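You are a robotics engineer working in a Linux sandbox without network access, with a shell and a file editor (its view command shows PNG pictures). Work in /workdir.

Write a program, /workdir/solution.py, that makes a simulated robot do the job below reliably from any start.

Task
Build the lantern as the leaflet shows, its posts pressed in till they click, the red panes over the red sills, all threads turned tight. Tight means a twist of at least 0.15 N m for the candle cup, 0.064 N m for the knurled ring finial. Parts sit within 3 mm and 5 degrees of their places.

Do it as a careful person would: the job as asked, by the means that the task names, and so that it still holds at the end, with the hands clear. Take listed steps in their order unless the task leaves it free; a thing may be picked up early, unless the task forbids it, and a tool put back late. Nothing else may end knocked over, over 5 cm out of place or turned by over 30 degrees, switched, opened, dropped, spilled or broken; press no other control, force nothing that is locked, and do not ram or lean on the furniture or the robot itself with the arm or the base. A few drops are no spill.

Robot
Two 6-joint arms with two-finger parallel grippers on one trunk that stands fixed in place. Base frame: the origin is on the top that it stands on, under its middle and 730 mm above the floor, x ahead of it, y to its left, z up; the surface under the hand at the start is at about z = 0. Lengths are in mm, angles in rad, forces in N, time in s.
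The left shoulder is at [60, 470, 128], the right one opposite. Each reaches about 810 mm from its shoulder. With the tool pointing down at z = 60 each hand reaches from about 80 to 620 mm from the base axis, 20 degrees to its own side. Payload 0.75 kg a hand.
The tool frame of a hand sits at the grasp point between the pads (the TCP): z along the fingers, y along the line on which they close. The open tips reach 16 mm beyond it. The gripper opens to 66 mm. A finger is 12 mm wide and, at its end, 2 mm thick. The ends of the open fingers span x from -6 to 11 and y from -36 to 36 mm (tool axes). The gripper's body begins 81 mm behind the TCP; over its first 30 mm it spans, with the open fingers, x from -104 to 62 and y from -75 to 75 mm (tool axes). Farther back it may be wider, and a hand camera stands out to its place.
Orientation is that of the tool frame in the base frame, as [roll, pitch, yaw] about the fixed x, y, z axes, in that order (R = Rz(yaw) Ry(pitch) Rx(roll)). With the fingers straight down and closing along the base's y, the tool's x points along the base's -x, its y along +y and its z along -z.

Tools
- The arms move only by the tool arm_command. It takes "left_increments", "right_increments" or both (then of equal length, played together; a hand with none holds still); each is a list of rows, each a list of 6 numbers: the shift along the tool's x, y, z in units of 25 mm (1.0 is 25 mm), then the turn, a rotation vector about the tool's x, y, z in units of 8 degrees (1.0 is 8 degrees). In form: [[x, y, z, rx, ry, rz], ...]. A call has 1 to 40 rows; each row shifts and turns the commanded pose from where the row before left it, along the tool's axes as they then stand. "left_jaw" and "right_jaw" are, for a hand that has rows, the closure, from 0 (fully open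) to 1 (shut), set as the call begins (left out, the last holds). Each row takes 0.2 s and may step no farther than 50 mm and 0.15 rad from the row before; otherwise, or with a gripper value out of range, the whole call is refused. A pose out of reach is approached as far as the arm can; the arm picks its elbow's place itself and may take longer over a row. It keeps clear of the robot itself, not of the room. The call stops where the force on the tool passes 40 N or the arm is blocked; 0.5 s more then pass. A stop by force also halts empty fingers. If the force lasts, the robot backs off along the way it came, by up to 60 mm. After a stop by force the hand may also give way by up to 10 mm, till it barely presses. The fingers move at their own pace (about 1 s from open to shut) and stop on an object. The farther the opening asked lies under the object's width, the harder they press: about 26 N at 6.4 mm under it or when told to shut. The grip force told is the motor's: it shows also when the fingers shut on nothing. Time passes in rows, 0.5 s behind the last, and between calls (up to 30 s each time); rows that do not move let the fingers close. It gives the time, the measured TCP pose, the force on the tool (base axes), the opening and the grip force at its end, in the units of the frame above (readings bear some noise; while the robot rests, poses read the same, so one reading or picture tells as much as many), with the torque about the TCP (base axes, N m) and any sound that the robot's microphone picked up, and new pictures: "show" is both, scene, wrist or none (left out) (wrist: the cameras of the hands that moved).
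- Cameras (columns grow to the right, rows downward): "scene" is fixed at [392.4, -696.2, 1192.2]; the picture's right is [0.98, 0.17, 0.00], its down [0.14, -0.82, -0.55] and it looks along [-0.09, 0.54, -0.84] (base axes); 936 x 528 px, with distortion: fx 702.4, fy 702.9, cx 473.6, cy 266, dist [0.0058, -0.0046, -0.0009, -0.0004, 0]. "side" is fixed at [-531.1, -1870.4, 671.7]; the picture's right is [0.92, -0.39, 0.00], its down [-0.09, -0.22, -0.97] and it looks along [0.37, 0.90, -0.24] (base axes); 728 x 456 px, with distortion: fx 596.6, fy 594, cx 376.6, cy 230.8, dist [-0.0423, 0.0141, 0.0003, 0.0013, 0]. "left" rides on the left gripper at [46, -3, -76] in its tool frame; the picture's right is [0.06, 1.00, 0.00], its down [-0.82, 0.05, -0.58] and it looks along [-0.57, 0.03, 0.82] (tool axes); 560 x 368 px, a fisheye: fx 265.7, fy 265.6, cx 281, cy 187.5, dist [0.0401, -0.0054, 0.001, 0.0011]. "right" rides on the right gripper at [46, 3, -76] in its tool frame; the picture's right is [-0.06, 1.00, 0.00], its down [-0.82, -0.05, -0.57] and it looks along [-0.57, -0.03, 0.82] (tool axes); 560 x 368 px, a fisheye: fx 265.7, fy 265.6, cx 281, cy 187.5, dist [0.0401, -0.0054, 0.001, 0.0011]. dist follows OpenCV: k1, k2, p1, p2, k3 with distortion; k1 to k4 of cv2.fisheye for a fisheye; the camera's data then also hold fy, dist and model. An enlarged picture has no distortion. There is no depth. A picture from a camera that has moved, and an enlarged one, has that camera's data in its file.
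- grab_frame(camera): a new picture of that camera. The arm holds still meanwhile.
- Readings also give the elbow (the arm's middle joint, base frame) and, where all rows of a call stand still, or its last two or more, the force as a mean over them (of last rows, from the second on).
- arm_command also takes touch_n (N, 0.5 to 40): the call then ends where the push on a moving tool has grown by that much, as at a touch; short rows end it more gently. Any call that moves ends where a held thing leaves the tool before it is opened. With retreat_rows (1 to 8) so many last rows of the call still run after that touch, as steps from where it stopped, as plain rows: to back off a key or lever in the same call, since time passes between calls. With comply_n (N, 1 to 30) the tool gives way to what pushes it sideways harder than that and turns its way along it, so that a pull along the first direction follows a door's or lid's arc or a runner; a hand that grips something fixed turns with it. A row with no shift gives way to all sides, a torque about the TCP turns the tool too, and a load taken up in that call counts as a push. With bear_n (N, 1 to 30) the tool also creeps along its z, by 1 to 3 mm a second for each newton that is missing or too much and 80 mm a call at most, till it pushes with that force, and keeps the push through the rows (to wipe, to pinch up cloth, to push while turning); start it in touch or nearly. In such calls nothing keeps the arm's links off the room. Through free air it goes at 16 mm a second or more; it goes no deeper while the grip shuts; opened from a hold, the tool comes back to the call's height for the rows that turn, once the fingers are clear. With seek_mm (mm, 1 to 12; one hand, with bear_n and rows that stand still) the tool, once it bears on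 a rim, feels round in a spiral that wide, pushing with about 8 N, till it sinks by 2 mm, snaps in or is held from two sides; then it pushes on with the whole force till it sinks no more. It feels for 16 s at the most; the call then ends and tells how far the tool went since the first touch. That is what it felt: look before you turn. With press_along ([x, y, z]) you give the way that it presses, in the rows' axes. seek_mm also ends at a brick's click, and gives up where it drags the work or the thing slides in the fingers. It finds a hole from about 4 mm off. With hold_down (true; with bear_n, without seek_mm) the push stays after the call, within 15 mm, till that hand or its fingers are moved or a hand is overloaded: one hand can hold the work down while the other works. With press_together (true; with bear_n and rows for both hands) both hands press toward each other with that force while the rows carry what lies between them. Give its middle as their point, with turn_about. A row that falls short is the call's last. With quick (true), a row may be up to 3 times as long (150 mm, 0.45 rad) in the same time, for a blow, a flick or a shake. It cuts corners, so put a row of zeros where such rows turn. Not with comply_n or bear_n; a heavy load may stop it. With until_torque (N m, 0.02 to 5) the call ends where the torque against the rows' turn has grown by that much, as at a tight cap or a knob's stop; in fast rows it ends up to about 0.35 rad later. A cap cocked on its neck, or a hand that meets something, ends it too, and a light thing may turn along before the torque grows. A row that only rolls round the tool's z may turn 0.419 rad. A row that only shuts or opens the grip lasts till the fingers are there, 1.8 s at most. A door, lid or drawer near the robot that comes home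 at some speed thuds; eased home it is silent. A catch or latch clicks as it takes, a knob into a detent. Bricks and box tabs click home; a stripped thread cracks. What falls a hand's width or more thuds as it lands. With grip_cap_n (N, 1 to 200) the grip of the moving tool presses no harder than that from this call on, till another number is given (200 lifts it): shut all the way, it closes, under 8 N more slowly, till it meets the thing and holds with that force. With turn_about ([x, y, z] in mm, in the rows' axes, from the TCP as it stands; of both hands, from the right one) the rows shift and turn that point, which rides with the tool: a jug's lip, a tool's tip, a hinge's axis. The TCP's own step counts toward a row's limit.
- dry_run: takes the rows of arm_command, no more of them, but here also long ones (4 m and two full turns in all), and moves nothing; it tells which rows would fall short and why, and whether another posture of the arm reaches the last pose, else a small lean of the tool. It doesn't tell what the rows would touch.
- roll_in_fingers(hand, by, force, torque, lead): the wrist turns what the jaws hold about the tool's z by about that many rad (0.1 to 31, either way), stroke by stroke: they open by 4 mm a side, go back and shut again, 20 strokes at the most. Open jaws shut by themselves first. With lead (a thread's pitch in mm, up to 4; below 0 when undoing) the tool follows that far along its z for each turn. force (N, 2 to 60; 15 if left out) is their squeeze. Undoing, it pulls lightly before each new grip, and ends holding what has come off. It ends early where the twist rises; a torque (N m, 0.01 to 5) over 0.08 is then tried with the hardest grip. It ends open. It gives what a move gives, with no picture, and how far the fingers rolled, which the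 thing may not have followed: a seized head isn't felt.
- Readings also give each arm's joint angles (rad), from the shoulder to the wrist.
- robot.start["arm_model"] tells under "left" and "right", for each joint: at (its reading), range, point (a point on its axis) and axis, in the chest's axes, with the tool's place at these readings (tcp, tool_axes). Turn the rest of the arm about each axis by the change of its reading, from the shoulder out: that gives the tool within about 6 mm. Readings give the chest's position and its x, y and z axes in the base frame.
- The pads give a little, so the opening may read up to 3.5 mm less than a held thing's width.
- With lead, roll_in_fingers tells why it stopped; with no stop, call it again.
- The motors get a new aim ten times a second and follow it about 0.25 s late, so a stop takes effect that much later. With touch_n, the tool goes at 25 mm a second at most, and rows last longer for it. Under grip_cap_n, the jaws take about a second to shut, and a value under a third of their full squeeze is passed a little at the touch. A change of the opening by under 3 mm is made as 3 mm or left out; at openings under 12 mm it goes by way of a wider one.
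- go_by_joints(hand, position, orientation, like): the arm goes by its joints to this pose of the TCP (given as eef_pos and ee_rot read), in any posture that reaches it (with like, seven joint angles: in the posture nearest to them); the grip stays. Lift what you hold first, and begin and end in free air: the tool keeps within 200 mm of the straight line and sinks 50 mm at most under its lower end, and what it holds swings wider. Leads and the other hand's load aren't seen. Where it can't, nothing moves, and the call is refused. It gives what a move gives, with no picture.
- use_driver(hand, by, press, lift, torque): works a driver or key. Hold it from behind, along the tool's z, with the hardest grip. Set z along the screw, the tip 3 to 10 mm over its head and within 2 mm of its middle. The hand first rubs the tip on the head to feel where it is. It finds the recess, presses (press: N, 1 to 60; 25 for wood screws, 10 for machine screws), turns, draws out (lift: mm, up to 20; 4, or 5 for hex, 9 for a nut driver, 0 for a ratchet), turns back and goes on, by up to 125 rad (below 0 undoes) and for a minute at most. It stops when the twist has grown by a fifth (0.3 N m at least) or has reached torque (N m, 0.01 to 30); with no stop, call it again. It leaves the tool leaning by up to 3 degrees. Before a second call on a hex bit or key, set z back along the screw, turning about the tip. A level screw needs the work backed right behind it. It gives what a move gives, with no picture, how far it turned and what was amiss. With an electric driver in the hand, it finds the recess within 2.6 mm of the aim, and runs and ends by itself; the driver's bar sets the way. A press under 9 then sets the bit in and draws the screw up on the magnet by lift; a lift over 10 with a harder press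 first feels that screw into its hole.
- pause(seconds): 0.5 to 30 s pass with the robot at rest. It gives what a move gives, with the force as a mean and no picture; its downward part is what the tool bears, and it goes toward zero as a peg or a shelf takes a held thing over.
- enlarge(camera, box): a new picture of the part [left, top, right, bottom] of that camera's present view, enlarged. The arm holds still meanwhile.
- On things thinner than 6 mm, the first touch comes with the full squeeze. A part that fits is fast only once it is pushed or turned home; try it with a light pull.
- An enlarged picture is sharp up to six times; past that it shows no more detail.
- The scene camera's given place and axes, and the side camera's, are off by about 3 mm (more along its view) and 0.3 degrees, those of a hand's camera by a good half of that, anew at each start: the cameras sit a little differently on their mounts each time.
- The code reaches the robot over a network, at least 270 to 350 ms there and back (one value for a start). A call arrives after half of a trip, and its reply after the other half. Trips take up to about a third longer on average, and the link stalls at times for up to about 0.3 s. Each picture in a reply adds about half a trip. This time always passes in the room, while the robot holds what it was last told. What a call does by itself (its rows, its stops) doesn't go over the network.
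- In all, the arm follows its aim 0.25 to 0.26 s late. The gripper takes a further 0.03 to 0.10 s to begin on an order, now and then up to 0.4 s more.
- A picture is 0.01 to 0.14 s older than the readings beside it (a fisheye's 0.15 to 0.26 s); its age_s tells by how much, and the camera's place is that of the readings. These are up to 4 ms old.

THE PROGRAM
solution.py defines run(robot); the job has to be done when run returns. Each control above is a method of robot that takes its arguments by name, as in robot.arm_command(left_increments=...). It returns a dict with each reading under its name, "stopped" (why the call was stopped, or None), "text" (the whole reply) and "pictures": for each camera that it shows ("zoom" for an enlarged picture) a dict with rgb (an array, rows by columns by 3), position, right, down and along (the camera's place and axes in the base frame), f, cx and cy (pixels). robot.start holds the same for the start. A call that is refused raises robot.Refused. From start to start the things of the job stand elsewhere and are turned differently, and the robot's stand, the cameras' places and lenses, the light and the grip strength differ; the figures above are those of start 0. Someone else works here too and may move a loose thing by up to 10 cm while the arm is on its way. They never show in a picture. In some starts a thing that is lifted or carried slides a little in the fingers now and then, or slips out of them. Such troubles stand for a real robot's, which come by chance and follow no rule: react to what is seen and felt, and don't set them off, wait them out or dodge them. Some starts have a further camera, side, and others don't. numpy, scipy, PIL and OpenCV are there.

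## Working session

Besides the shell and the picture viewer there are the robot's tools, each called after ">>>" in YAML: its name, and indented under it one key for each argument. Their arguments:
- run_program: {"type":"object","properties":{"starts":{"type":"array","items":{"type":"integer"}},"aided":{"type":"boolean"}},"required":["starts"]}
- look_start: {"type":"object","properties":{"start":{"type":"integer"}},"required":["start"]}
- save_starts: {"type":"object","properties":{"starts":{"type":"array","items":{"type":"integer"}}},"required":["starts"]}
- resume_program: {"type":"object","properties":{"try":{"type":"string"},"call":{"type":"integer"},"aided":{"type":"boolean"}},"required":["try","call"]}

Start 0 reads:
clock: 0.0
left_eef_pos: [387.9, 243.5, 223.2]
left_ee_rot: [3.133, -0.011, 3.14]
left_contact_force: [0.3, -0.1, -0.4]
left_torque: [0.03, -0.03, 0.02]
left_grip_width: 66.0
left_grasp_force: 0.0
left_joint angles: [0.606, 0.141, 0.0, 1.408, 0.0, 1.606, 0.602]
left_elbow: [142.9, 411.8, 417.1]
right_eef_pos: [339.6, -101.4, 222.1]
right_ee_rot: [-3.129, -0.007, 3.14]
right_contact_force: [0.3, 0.0, 1.1]
right_torque: [0.01, 0.01, 0.01]
right_grip_width: 66.0
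right_grasp_force: 0.0
right_joint angles: [0.922, 0.386, 0.0, 1.054, 0.0, 1.716, 0.922]
right_elbow: [161.1, -336.0, 383.1]
chest position: [-0.1, 0.2, 127.8]
chest axes: [[1.0, -0.0005, 0.0], [0.0005, 1.0, 0.0], [0.0, 0.0, 1.0]]
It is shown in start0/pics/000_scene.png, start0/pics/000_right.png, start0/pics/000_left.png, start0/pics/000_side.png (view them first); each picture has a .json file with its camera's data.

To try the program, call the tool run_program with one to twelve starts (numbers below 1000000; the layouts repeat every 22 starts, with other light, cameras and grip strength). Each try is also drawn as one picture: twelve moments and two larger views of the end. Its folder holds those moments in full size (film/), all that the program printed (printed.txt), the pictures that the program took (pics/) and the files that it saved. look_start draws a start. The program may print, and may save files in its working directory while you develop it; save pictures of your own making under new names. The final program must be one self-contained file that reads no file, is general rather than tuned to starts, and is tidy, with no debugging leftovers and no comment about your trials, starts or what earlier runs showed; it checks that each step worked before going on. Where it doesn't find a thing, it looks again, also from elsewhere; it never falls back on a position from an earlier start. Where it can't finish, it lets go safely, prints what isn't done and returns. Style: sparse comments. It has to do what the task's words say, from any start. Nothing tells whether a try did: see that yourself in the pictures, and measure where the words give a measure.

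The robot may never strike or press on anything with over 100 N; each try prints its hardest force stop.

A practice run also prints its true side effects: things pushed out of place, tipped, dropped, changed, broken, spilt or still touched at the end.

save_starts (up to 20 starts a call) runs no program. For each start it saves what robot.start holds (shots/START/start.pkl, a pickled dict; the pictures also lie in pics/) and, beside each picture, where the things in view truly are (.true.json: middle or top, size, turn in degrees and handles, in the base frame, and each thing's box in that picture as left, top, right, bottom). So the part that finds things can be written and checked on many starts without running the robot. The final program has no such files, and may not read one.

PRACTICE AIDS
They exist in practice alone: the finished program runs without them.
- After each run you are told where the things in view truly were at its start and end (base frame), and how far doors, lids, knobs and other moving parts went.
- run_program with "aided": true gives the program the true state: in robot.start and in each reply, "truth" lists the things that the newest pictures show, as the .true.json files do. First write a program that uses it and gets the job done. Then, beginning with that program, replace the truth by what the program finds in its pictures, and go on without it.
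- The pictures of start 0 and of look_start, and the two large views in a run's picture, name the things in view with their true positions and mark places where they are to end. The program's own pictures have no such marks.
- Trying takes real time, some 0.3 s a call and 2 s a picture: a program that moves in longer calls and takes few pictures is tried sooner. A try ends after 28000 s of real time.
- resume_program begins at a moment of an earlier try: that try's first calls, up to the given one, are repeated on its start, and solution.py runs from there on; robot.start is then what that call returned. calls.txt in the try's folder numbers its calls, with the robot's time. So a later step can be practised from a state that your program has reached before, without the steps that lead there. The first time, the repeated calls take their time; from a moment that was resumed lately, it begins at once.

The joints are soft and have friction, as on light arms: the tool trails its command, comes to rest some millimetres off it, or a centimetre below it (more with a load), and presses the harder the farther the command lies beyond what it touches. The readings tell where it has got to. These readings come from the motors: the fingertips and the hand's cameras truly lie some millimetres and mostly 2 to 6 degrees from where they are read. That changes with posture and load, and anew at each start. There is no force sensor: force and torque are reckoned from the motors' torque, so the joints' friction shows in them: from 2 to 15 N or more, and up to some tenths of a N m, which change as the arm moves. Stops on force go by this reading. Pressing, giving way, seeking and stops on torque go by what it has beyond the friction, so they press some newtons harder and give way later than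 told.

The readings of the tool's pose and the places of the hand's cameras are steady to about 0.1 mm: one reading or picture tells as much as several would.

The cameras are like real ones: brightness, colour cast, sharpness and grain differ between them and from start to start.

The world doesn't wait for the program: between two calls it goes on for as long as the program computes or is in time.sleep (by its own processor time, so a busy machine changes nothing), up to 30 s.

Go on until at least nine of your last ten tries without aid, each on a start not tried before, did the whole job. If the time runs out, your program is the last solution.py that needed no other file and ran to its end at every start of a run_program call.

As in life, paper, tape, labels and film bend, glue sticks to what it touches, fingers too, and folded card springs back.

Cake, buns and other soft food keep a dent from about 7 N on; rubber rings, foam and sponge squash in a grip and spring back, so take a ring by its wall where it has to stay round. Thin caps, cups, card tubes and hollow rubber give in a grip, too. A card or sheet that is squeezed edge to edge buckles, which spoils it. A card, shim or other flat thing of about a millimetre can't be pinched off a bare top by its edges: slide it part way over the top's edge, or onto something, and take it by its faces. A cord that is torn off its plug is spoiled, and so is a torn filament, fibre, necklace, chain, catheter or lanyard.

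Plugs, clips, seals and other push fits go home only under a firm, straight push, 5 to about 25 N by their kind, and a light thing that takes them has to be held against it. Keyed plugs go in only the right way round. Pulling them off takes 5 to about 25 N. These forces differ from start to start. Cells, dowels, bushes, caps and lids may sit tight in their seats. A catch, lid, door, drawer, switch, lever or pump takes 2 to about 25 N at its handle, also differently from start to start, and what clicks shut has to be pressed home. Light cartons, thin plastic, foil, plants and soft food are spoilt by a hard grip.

```bash
cd /workdir; ls -laR . | head -50; cat start0/pics/*.json; nproc; free -g; python3 -c "import cv2, numpy, scipy, sys; print(cv2.__version__, numpy.__version__, scipy.__version__, sys.version)"
```

```text
.:
total 16
drwxr-xr-x  4 agent agent 4096 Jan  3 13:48 .
drwxr-xr-x 22 root  root  4096 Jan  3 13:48 ..
drwxr-xr-x  2 agent agent 4096 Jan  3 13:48 pics
drwxr-xr-x  3 agent agent 4096 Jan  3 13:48 start0

./pics:
total 8
drwxr-xr-x 2 agent agent 4096 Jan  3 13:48 .
drwxr-xr-x 4 agent agent 4096 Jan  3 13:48 ..

./start0:
total 12
drwxr-xr-x 3 agent agent 4096 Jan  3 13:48 .
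drwxr-xr-x 4 agent agent 4096 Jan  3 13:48 ..
drwxr-xr-x 2 agent agent 4096 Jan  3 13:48 pics

./start0/pics:
total 1620
drwxr-xr-x 2 agent agent   4096 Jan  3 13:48 .
drwxr-xr-x 3 agent agent   4096 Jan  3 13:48 ..
-rw-r--r-- 1 agent agent    267 Jan  1  1970 000_left.json
-rw-r--r-- 1 agent agent 327393 Jan  1  1970 000_left.png
-rw-r--r-- 1 agent agent    269 Jan  1  1970 000_right.json
-rw-r--r-- 1 agent agent 306132 Jan  1  1970 000_right.png
-rw-r--r-- 1 agent agent    275 Jan  1  1970 000_scene.json
-rw-r--r-- 1 agent agent 599499 Jan  1  1970 000_scene.png
-rw-r--r-- 1 agent agent    275 Jan  1  1970 000_side.json
-rw-r--r-- 1 agent agent 393415 Jan  1  1970 000_side.png
{"position": [342.8, 240.7, 299.4], "right": [-0.0587, 0.9982, 0.01], "down": [0.8227, 0.0427, 0.567], "along": [0.5656, 0.0415, -0.8236], "f": 265.7, "cx": 281.0, "cy": 187.5, "fy": 265.6, "dist": [0.0401, -0.0054, 0.001, 0.0011], "model": "fisheye", "age_s": 0.224}{"position": [295.0, -98.1, 300.5], "right": [0.0601, 0.9982, -0.012], "down": [0.821, -0.0427, 0.5694], "along": [0.5678, -0.0441, -0.822], "f": 265.7, "cx": 281.0, "cy": 187.5, "fy": 265.6, "dist": [0.0401, -0.0054, 0.001, 0.0011], "model": "fisheye", "age_s": 0.177}{"position": [392.4, -696.2, 1192.2], "right": [0.985, 0.1723, 0.0], "down": [0.1442, -0.8243, -0.5475], "along": [-0.0943, 0.5393, -0.8368], "f": 702.4, "cx": 473.6, "cy": 266.0, "fy": 702.9, "dist": [0.0058, -0.0046, -0.0009, -0.0004, 0], "model": "radial", "age_s": 0.115}{"position": [-531.1, -1870.4, 671.7], "right": [0.9226, -0.3858, 0.0], "down": [-0.0937, -0.2241, -0.9701], "along": [0.3743, 0.895, -0.2429], "f": 596.6, "cx": 376.6, "cy": 230.8, "fy": 594.0, "dist": [-0.0423, 0.0141, 0.0003, 0.0013, 0], "model": "radial", "age_s": 0.122}2
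               total        used        free      shared  buff/cache   available
Mem:               3           0           3           0           0           3
Swap:              0           0           0
4.12.0 2.3.5 1.16.1 3.13.15 (main, Aug  5 2026, 12:25:43) [GCC 15.3.0]
```

View /workdir/start0/pics/000_scene.png

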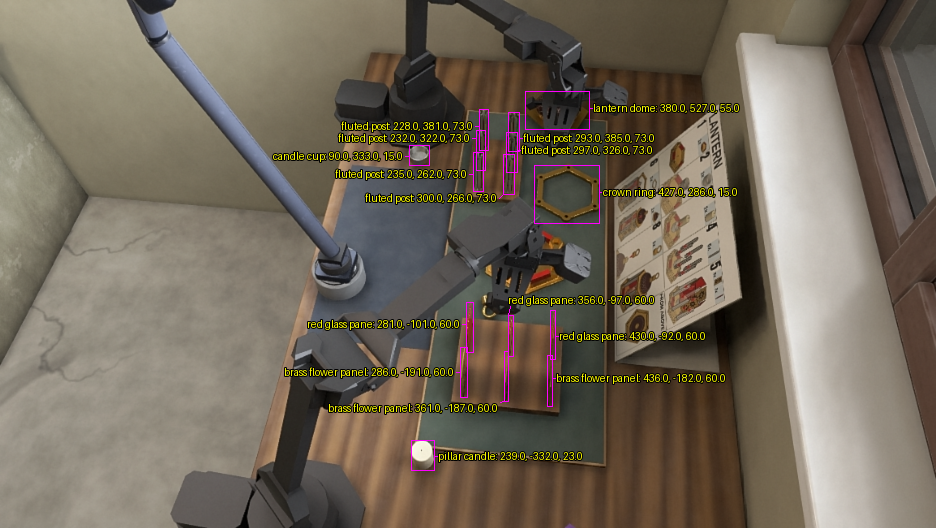

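View /workdir/start0/pics/000_right.png

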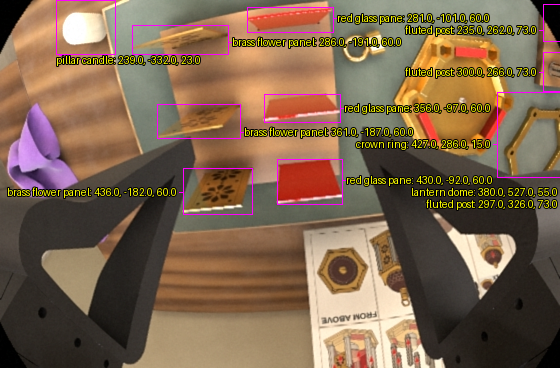

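View /workdir/start0/pics/000_left.png

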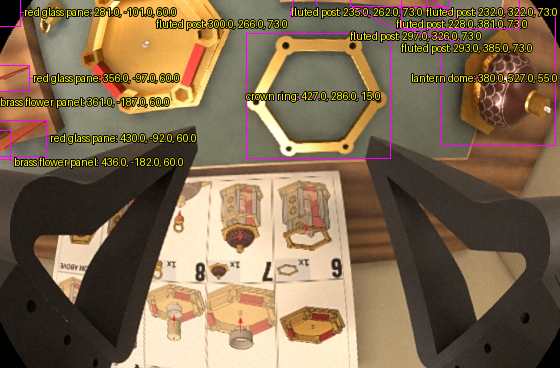

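View /workdir/start0/pics/000_side.png

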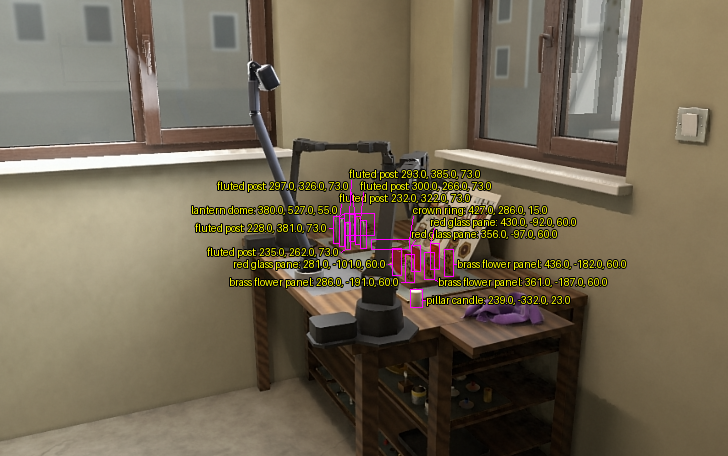

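>>> save_starts:
  starts: [0,1,2,3,4,5,6,7,8,9,10,11,12,13,14,15,16,17,18,19]

```text
shots/0: start.pkl, pics/000_scene.true.json, pics/000_right.true.json, pics/000_left.true.json, pics/000_side.true.json
shots/1: start.pkl, pics/000_scene.true.json, pics/000_right.true.json, pics/000_left.true.json, pics/000_side.true.json
shots/2: start.pkl, pics/000_scene.true.json, pics/000_right.true.json, pics/000_left.true.json, pics/000_side.true.json
shots/3: start.pkl, pics/000_scene.true.json, pics/000_right.true.json, pics/000_left.true.json, pics/000_side.true.json
shots/4: start.pkl, pics/000_scene.true.json, pics/000_right.true.json, pics/000_left.true.json, pics/000_side.true.json
shots/5: start.pkl, pics/000_scene.true.json, pics/000_right.true.json, pics/000_left.true.json, pics/000_side.true.json
shots/6: start.pkl, pics/000_scene.true.json, pics/000_right.true.json, pics/000_left.true.json, pics/000_side.true.json
shots/7: start.pkl, pics/000_scene.true.json, pics/000_right.true.json, pics/000_left.true.json, pics/000_side.true.json
shots/8: start.pkl, pics/000_scene.true.json, pics/000_right.true.json, pics/000_left.true.json, pics/000_side.true.json
shots/9: start.pkl, pics/000_scene.true.json, pics/000_right.true.json, pics/000_left.true.json, pics/000_side.true.json
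shots/10: start.pkl, pics/000_scene.true.json, pics/000_right.true.json, pics/000_left.true.json, pics/000_side.true.json
shots/11: start.pkl, pics/000_scene.true.json, pics/000_right.true.json, pics/000_left.true.json, pics/000_side.true.json
shots/12: start.pkl, pics/000_scene.true.json, pics/000_right.true.json, pics/000_left.true.json, pics/000_side.true.json
shots/13: start.pkl, pics/000_scene.true.json, pics/000_right.true.json, pics/000_left.true.json, pics/000_side.true.json
shots/14: start.pkl, pics/000_scene.true.json, pics/000_right.true.json, pics/000_left.true.json, pics/000_side.true.json
shots/15: start.pkl, pics/000_scene.true.json, pics/000_right.true.json, pics/000_left.true.json, pics/000_side.true.json
shots/16: start.pkl, pics/000_scene.true.json, pics/000_right.true.json, pics/000_left.true.json, pics/000_side.true.json
shots/17: start.pkl, pics/000_scene.true.json, pics/000_right.true.json, pics/000_left.true.json, pics/000_side.true.json
shots/18: start.pkl, pics/000_scene.true.json, pics/000_right.true.json, pics/000_left.true.json, pics/000_side.true.json
shots/19: start.pkl, pics/000_scene.true.json, pics/000_right.true.json, pics/000_left.true.json, pics/000_side.true.json
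```

>>> save_starts:
  starts: [20,21]

```text
shots/20: start.pkl, pics/000_scene.true.json, pics/000_right.true.json, pics/000_left.true.json, pics/000_side.true.json
shots/21: start.pkl, pics/000_scene.true.json, pics/000_right.true.json, pics/000_left.true.json, pics/000_side.true.json
```

```bash
cd /workdir; ls shots/0 shots/0/pics; cat shots/0/pics/000_scene.true.json; echo; python3 -c "
import pickle
d=pickle.load(open('shots/0/start.pkl','rb'))
for k,v in d.items():
    if k=='pictures':
        for c,p in v.items(): print(c,{a:(b.shape if a=='rgb' else b) for a,b in p.items()})
    else: print(k,repr(v))
"
```

```text
shots/0:
pics
start.pkl

shots/0/pics:
000_left.json
000_left.png
000_left.true.json
000_right.json
000_right.png
000_right.true.json
000_scene.json
000_scene.png
000_scene.true.json
000_side.json
000_side.png
000_side.true.json
{"time_s": 0.0, "things": [{"name": "red glass pane", "centre": [281.0, -101.0, 60.0], "size": [58.0, 2.0, 100.0], "yaw": -87.0, "tilt": 2, "foot_top_z": [10.0, 110.0], "box": [466, 302, 473, 352]}, {"name": "brass flower panel", "centre": [286.0, -191.0, 60.0], "size": [58.0, 2.0, 100.0], "yaw": -87.0, "tilt": 2, "foot_top_z": [10.0, 110.0], "box": [460, 347, 467, 397]}, {"name": "red glass pane", "centre": [356.0, -97.0, 60.0], "size": [58.0, 2.0, 100.0], "yaw": -87.0, "tilt": 2, "foot_top_z": [10.0, 110.0], "box": [508, 315, 513, 356]}, {"name": "brass flower panel", "centre": [361.0, -187.0, 60.0], "size": [58.0, 2.0, 100.0], "yaw": -87.0, "tilt": 2, "foot_top_z": [10.0, 110.0], "box": [504, 351, 508, 401]}, {"name": "red glass pane", "centre": [430.0, -92.0, 60.0], "size": [58.0, 2.0, 100.0], "yaw": -87.0, "tilt": 2, "foot_top_z": [10.0, 110.0], "box": [550, 310, 555, 359]}, {"name": "brass flower panel", "centre":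 [436.0, -182.0, 60.0], "size": [58.0, 2.0, 100.0], "yaw": -87.0, "tilt": 2, "foot_top_z": [10.0, 110.0], "box": [547, 355, 552, 406]}, {"name": "pillar candle", "centre": [239.0, -332.0, 23.0], "size": [36.0, 36.0, 46.0], "yaw": -111.0, "tilt": 0, "foot_top_z": [0.0, 46.0], "box": [411, 440, 434, 470]}, {"name": "crown ring", "centre": [427.0, 286.0, 15.0], "size": [156.0, 137.0, 9.0], "yaw": -87.0, "tilt": 0, "foot_top_z": [10.0, 19.0], "box": [534, 165, 599, 223]}, {"name": "lantern dome", "centre": [380.0, 527.0, 55.0], "size": [148.0, 128.0, 93.0], "yaw": -167.0, "tilt": 10, "foot_top_z": [-4.0, 115.0], "box": [525, 91, 589, 129]}, {"name": "fluted post", "centre": [235.0, 262.0, 73.0], "size": [21.0, 21.0, 125.0], "yaw": -87.0, "tilt": 0, "foot_top_z": [10.0, 135.0], "box": [473, 152, 483, 191]}, {"name": "fluted post", "centre": [232.0, 322.0, 73.0], "size": [21.0, 21.0, 125.0], "yaw": -87.0, "tilt": 0, "foot_top_z": [10.0, 135.0], "box": [476, 130, 485, 170]}, {"name": "fluted post", "centre": [228.0, 381.0, 73.0], "size": [21.0, 21.0, 125.0], "yaw": -87.0, "tilt": 0, "foot_top_z": [10.0, 135.0], "box": [479, 109, 488, 150]}, {"name": "fluted post", "centre": [300.0, 266.0, 73.0], "size": [21.0, 21.0, 125.0], "yaw": -87.0, "tilt": 0, "foot_top_z": [10.0, 135.0], "box": [503, 154, 514, 194]}, {"name": "fluted post", "centre": [297.0, 326.0, 73.0], "size": [21.0, 21.0, 125.0], "yaw": -87.0, "tilt": 0, "foot_top_z": [10.0, 135.0], "box": [506, 132, 517, 172]}, {"name": "fluted post", "centre": [293.0, 385.0, 73.0], "size": [21.0, 21.0, 125.0], "yaw": -87.0, "tilt": 0, "foot_top_z": [10.0, 135.0], "box": [508, 112, 519, 151]}, {"name": "candle cup", "centre": [90.0, 333.0, 15.0], "size": [44.0, 44.0, 30.0], "yaw": 16.0, "tilt": 0, "foot_top_z": [0.0, 30.0], "box": [409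, 145, 429, 165]}]}
stopped None
text 'clock: 0.0\nleft_eef_pos: [387.9, 243.5, 223.2]\nleft_ee_rot: [3.133, -0.011, 3.14]\nleft_contact_force: [0.3, -0.1, -0.4]\nleft_torque: [0.03, -0.03, 0.02]\nleft_grip_width: 66.0\nleft_grasp_force: 0.0\nleft_joint angles: [0.606, 0.141, 0.0, 1.408, 0.0, 1.606, 0.602]\nleft_elbow: [142.9, 411.8, 417.1]\nright_eef_pos: [339.6, -101.4, 222.1]\nright_ee_rot: [-3.129, -0.007, 3.14]\nright_contact_force: [0.3, 0.0, 1.1]\nright_torque: [0.01, 0.01, 0.01]\nright_grip_width: 66.0\nright_grasp_force: 0.0\nright_joint angles: [0.922, 0.386, 0.0, 1.054, 0.0, 1.716, 0.922]\nright_elbow: [161.1, -336.0, 383.1]\nchest position: [-0.1, 0.2, 127.8]\nchest axes: [[1.0, -0.0005, 0.0], [0.0005, 1.0, 0.0], [0.0, 0.0, 1.0]]'
clock 0.0
left_eef_pos [387.9, 243.5, 223.2]
left_ee_rot [3.133, -0.011, 3.14]
left_contact_force [0.3, -0.1, -0.4]
left_torque [0.03, -0.03, 0.02]
left_grip_width 66.0
left_grasp_force 0.0
left_joint angles [0.606, 0.141, 0.0, 1.408, 0.0, 1.606, 0.602]
left_elbow [142.9, 411.8, 417.1]
right_eef_pos [339.6, -101.4, 222.1]
right_ee_rot [-3.129, -0.007, 3.14]
right_contact_force [0.3, 0.0, 1.1]
right_torque [0.01, 0.01, 0.01]
right_grip_width 66.0
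right_grasp_force 0.0
right_joint angles [0.922, 0.386, 0.0, 1.054, 0.0, 1.716, 0.922]
right_elbow [161.1, -336.0, 383.1]
chest position [-0.1, 0.2, 127.8]
chest axes [[1.0, -0.0005, 0.0], [0.0005, 1.0, 0.0], [0.0, 0.0, 1.0]]
scene {'position': array([ 392.4, -696.2, 1192.2]), 'right': array([0.985 , 0.1723, 0.    ]), 'down': array([ 0.1442, -0.8243, -0.5475]), 'along': array([-0.0943,  0.5393, -0.8368]), 'f': 702.4, 'cx': 473.6, 'cy': 266.0, 'fy': 702.9, 'dist': array([ 0.0058, -0.0046, -0.0009, -0.0004,  0.    ]), 'model': 'radial', 'age_s': 0.115, 'rgb': (528, 936, 3)}
right {'position': array([295. , -98.1, 300.5]), 'right': array([ 0.0601,  0.9982, -0.012 ]), 'down': array([ 0.821 , -0.0427,  0.5694]), 'along': array([ 0.5678, -0.0441, -0.822 ]), 'f': 265.7, 'cx': 281.0, 'cy': 187.5, 'fy': 265.6, 'dist': array([ 0.0401, -0.0054,  0.001 ,  0.0011]), 'model': 'fisheye', 'age_s': 0.177, 'rgb': (368, 560, 3)}
left {'position': array([342.8, 240.7, 299.4]), 'right': array([-0.0587,  0.9982,  0.01  ]), 'down': array([0.8227, 0.0427, 0.567 ]), 'along': array([ 0.5656,  0.0415, -0.8236]), 'f': 265.7, 'cx': 281.0, 'cy': 187.5, 'fy': 265.6, 'dist': array([ 0.0401, -0.0054,  0.001 ,  0.0011]), 'model': 'fisheye', 'age_s': 0.224, 'rgb': (368, 560, 3)}
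side {'position': array([ -531.1, -1870.4,   671.7]), 'right': array([ 0.9226, -0.3858,  0.    ]), 'down': array([-0.0937, -0.2241, -0.9701]), 'along': array([ 0.3743,  0.895 , -0.2429]), 'f': 596.6, 'cx': 376.6, 'cy': 230.8, 'fy': 594.0, 'dist': array([-0.0423,  0.0141,  0.0003,  0.0013,  0.    ]), 'model': 'radial', 'age_s': 0.122, 'rgb': (456, 728, 3)}
arm_model {'left': {'at': [0.60511, 0.1412, 0.0, 1.40883, -0.0007, 1.60553, 0.60284], 'range': [[-3.05433, 3.05433], [-1.81514, 1.22173], [0.0, 0.0], [0.03491, 3.10669], [-3.05433, 3.05433], [-1.8326, 2.19911], [-3.05433, 3.05433]], 'point': [[60.0, 470.0, -48.0], [60.0, 470.0, 0.0], [60.0, 470.0, 0.0], [143.2, 412.5, 288.7], [307.7, 298.7, 292.8], [389.9, 241.8, 294.9], [388.7, 242.7, 190.1]], 'axis': [[0.0, 0.0, -1.0], [0.5688, 0.8225, 0.0], [0.0, 0.0, 0.0], [0.5688, 0.8225, 0.0], [-0.8223, 0.5687, -0.0207], [0.5688, 0.8225, 0.0007], [0.0111, -0.0086, 0.9999]], 'slides': [False, False, False, False, False, False, False], 'tcp': [387.8, 243.6, 95.2], 'tool_axes': [[-0.9999, 0.0013, 0.0103], [0.0014, 1.0, 0.0085], [-0.0103, 0.0086, -0.9999]]}, 'right': {'at': [0.92223, 0.38659, 0.0, 1.05505, -0.00087, 1.71514, 0.92206], 'range': [[-3.05433, 3.05433], [-1.81514, 1.22173], [0.0, 0.0], [0.03491, 3.10669], [-3.05433, 3.05433], [-1.8326, 2.19911], [-3.05433, 3.05433]], 'point': [[60.0, -470.0, -48.0], [60.0, -470.0, 0.0], [60.0, -470.0, 0.0], [161.6, -335.9, 255.5], [281.4, -177.8, 281.2], [341.3, -98.8, 294.1], [340.4, -100.1, 189.4]], 'axis': [[0.0, 0.0, 1.0], [-0.797, 0.604, 0.0], [0.0, 0.0, 0.0], [-0.797, 0.604, 0.0], [0.599, 0.7903, 0.1289], [-0.7969, 0.6041, -0.0008], [-0.0084, -0.0124, -0.9999]], 'slides': [False, False, False, False, False, False, False], 'tcp': [339.7, -101.3, 94.4], 'tool_axes': [[-1.0, 0.0008, 0.0076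], [0.0007, 0.9999, -0.0125], [-0.0076, -0.0124, -0.9999]]}}
```

```bash
cd /workdir; mkdir -p v; python3 -c "
import cv2,numpy as np
for j in range(4):
    ims=[]
    for i in range(j*6,j*6+6):
        if i<22:
            im=cv2.imread(f'shots/{i}/pics/000_scene.png'); cv2.putText(im,str(i),(10,30),0,1,(0,255,255),2)
            print(i,im.shape)
            im=cv2.resize(im,(936,528))
        else: im=np.zeros((528,936,3),np.uint8)
        ims.append(im)
    cv2.imwrite(f'v/scenes{j}.png',np.vstack([np.hstack(ims[k:k+2]) for k in (0,2,4)]))
"
```

```text
0 (528, 936, 3)
1 (528, 936, 3)
2 (528, 936, 3)
3 (528, 936, 3)
4 (528, 936, 3)
5 (528, 936, 3)
6 (528, 936, 3)
7 (528, 936, 3)
8 (528, 936, 3)
9 (528, 936, 3)
10 (528, 936, 3)
11 (528, 936, 3)
12 (528, 936, 3)
13 (528, 936, 3)
14 (528, 936, 3)
15 (528, 936, 3)
16 (528, 936, 3)
17 (528, 936, 3)
18 (528, 936, 3)
19 (528, 936, 3)
20 (528, 936, 3)
21 (528, 936, 3)
```

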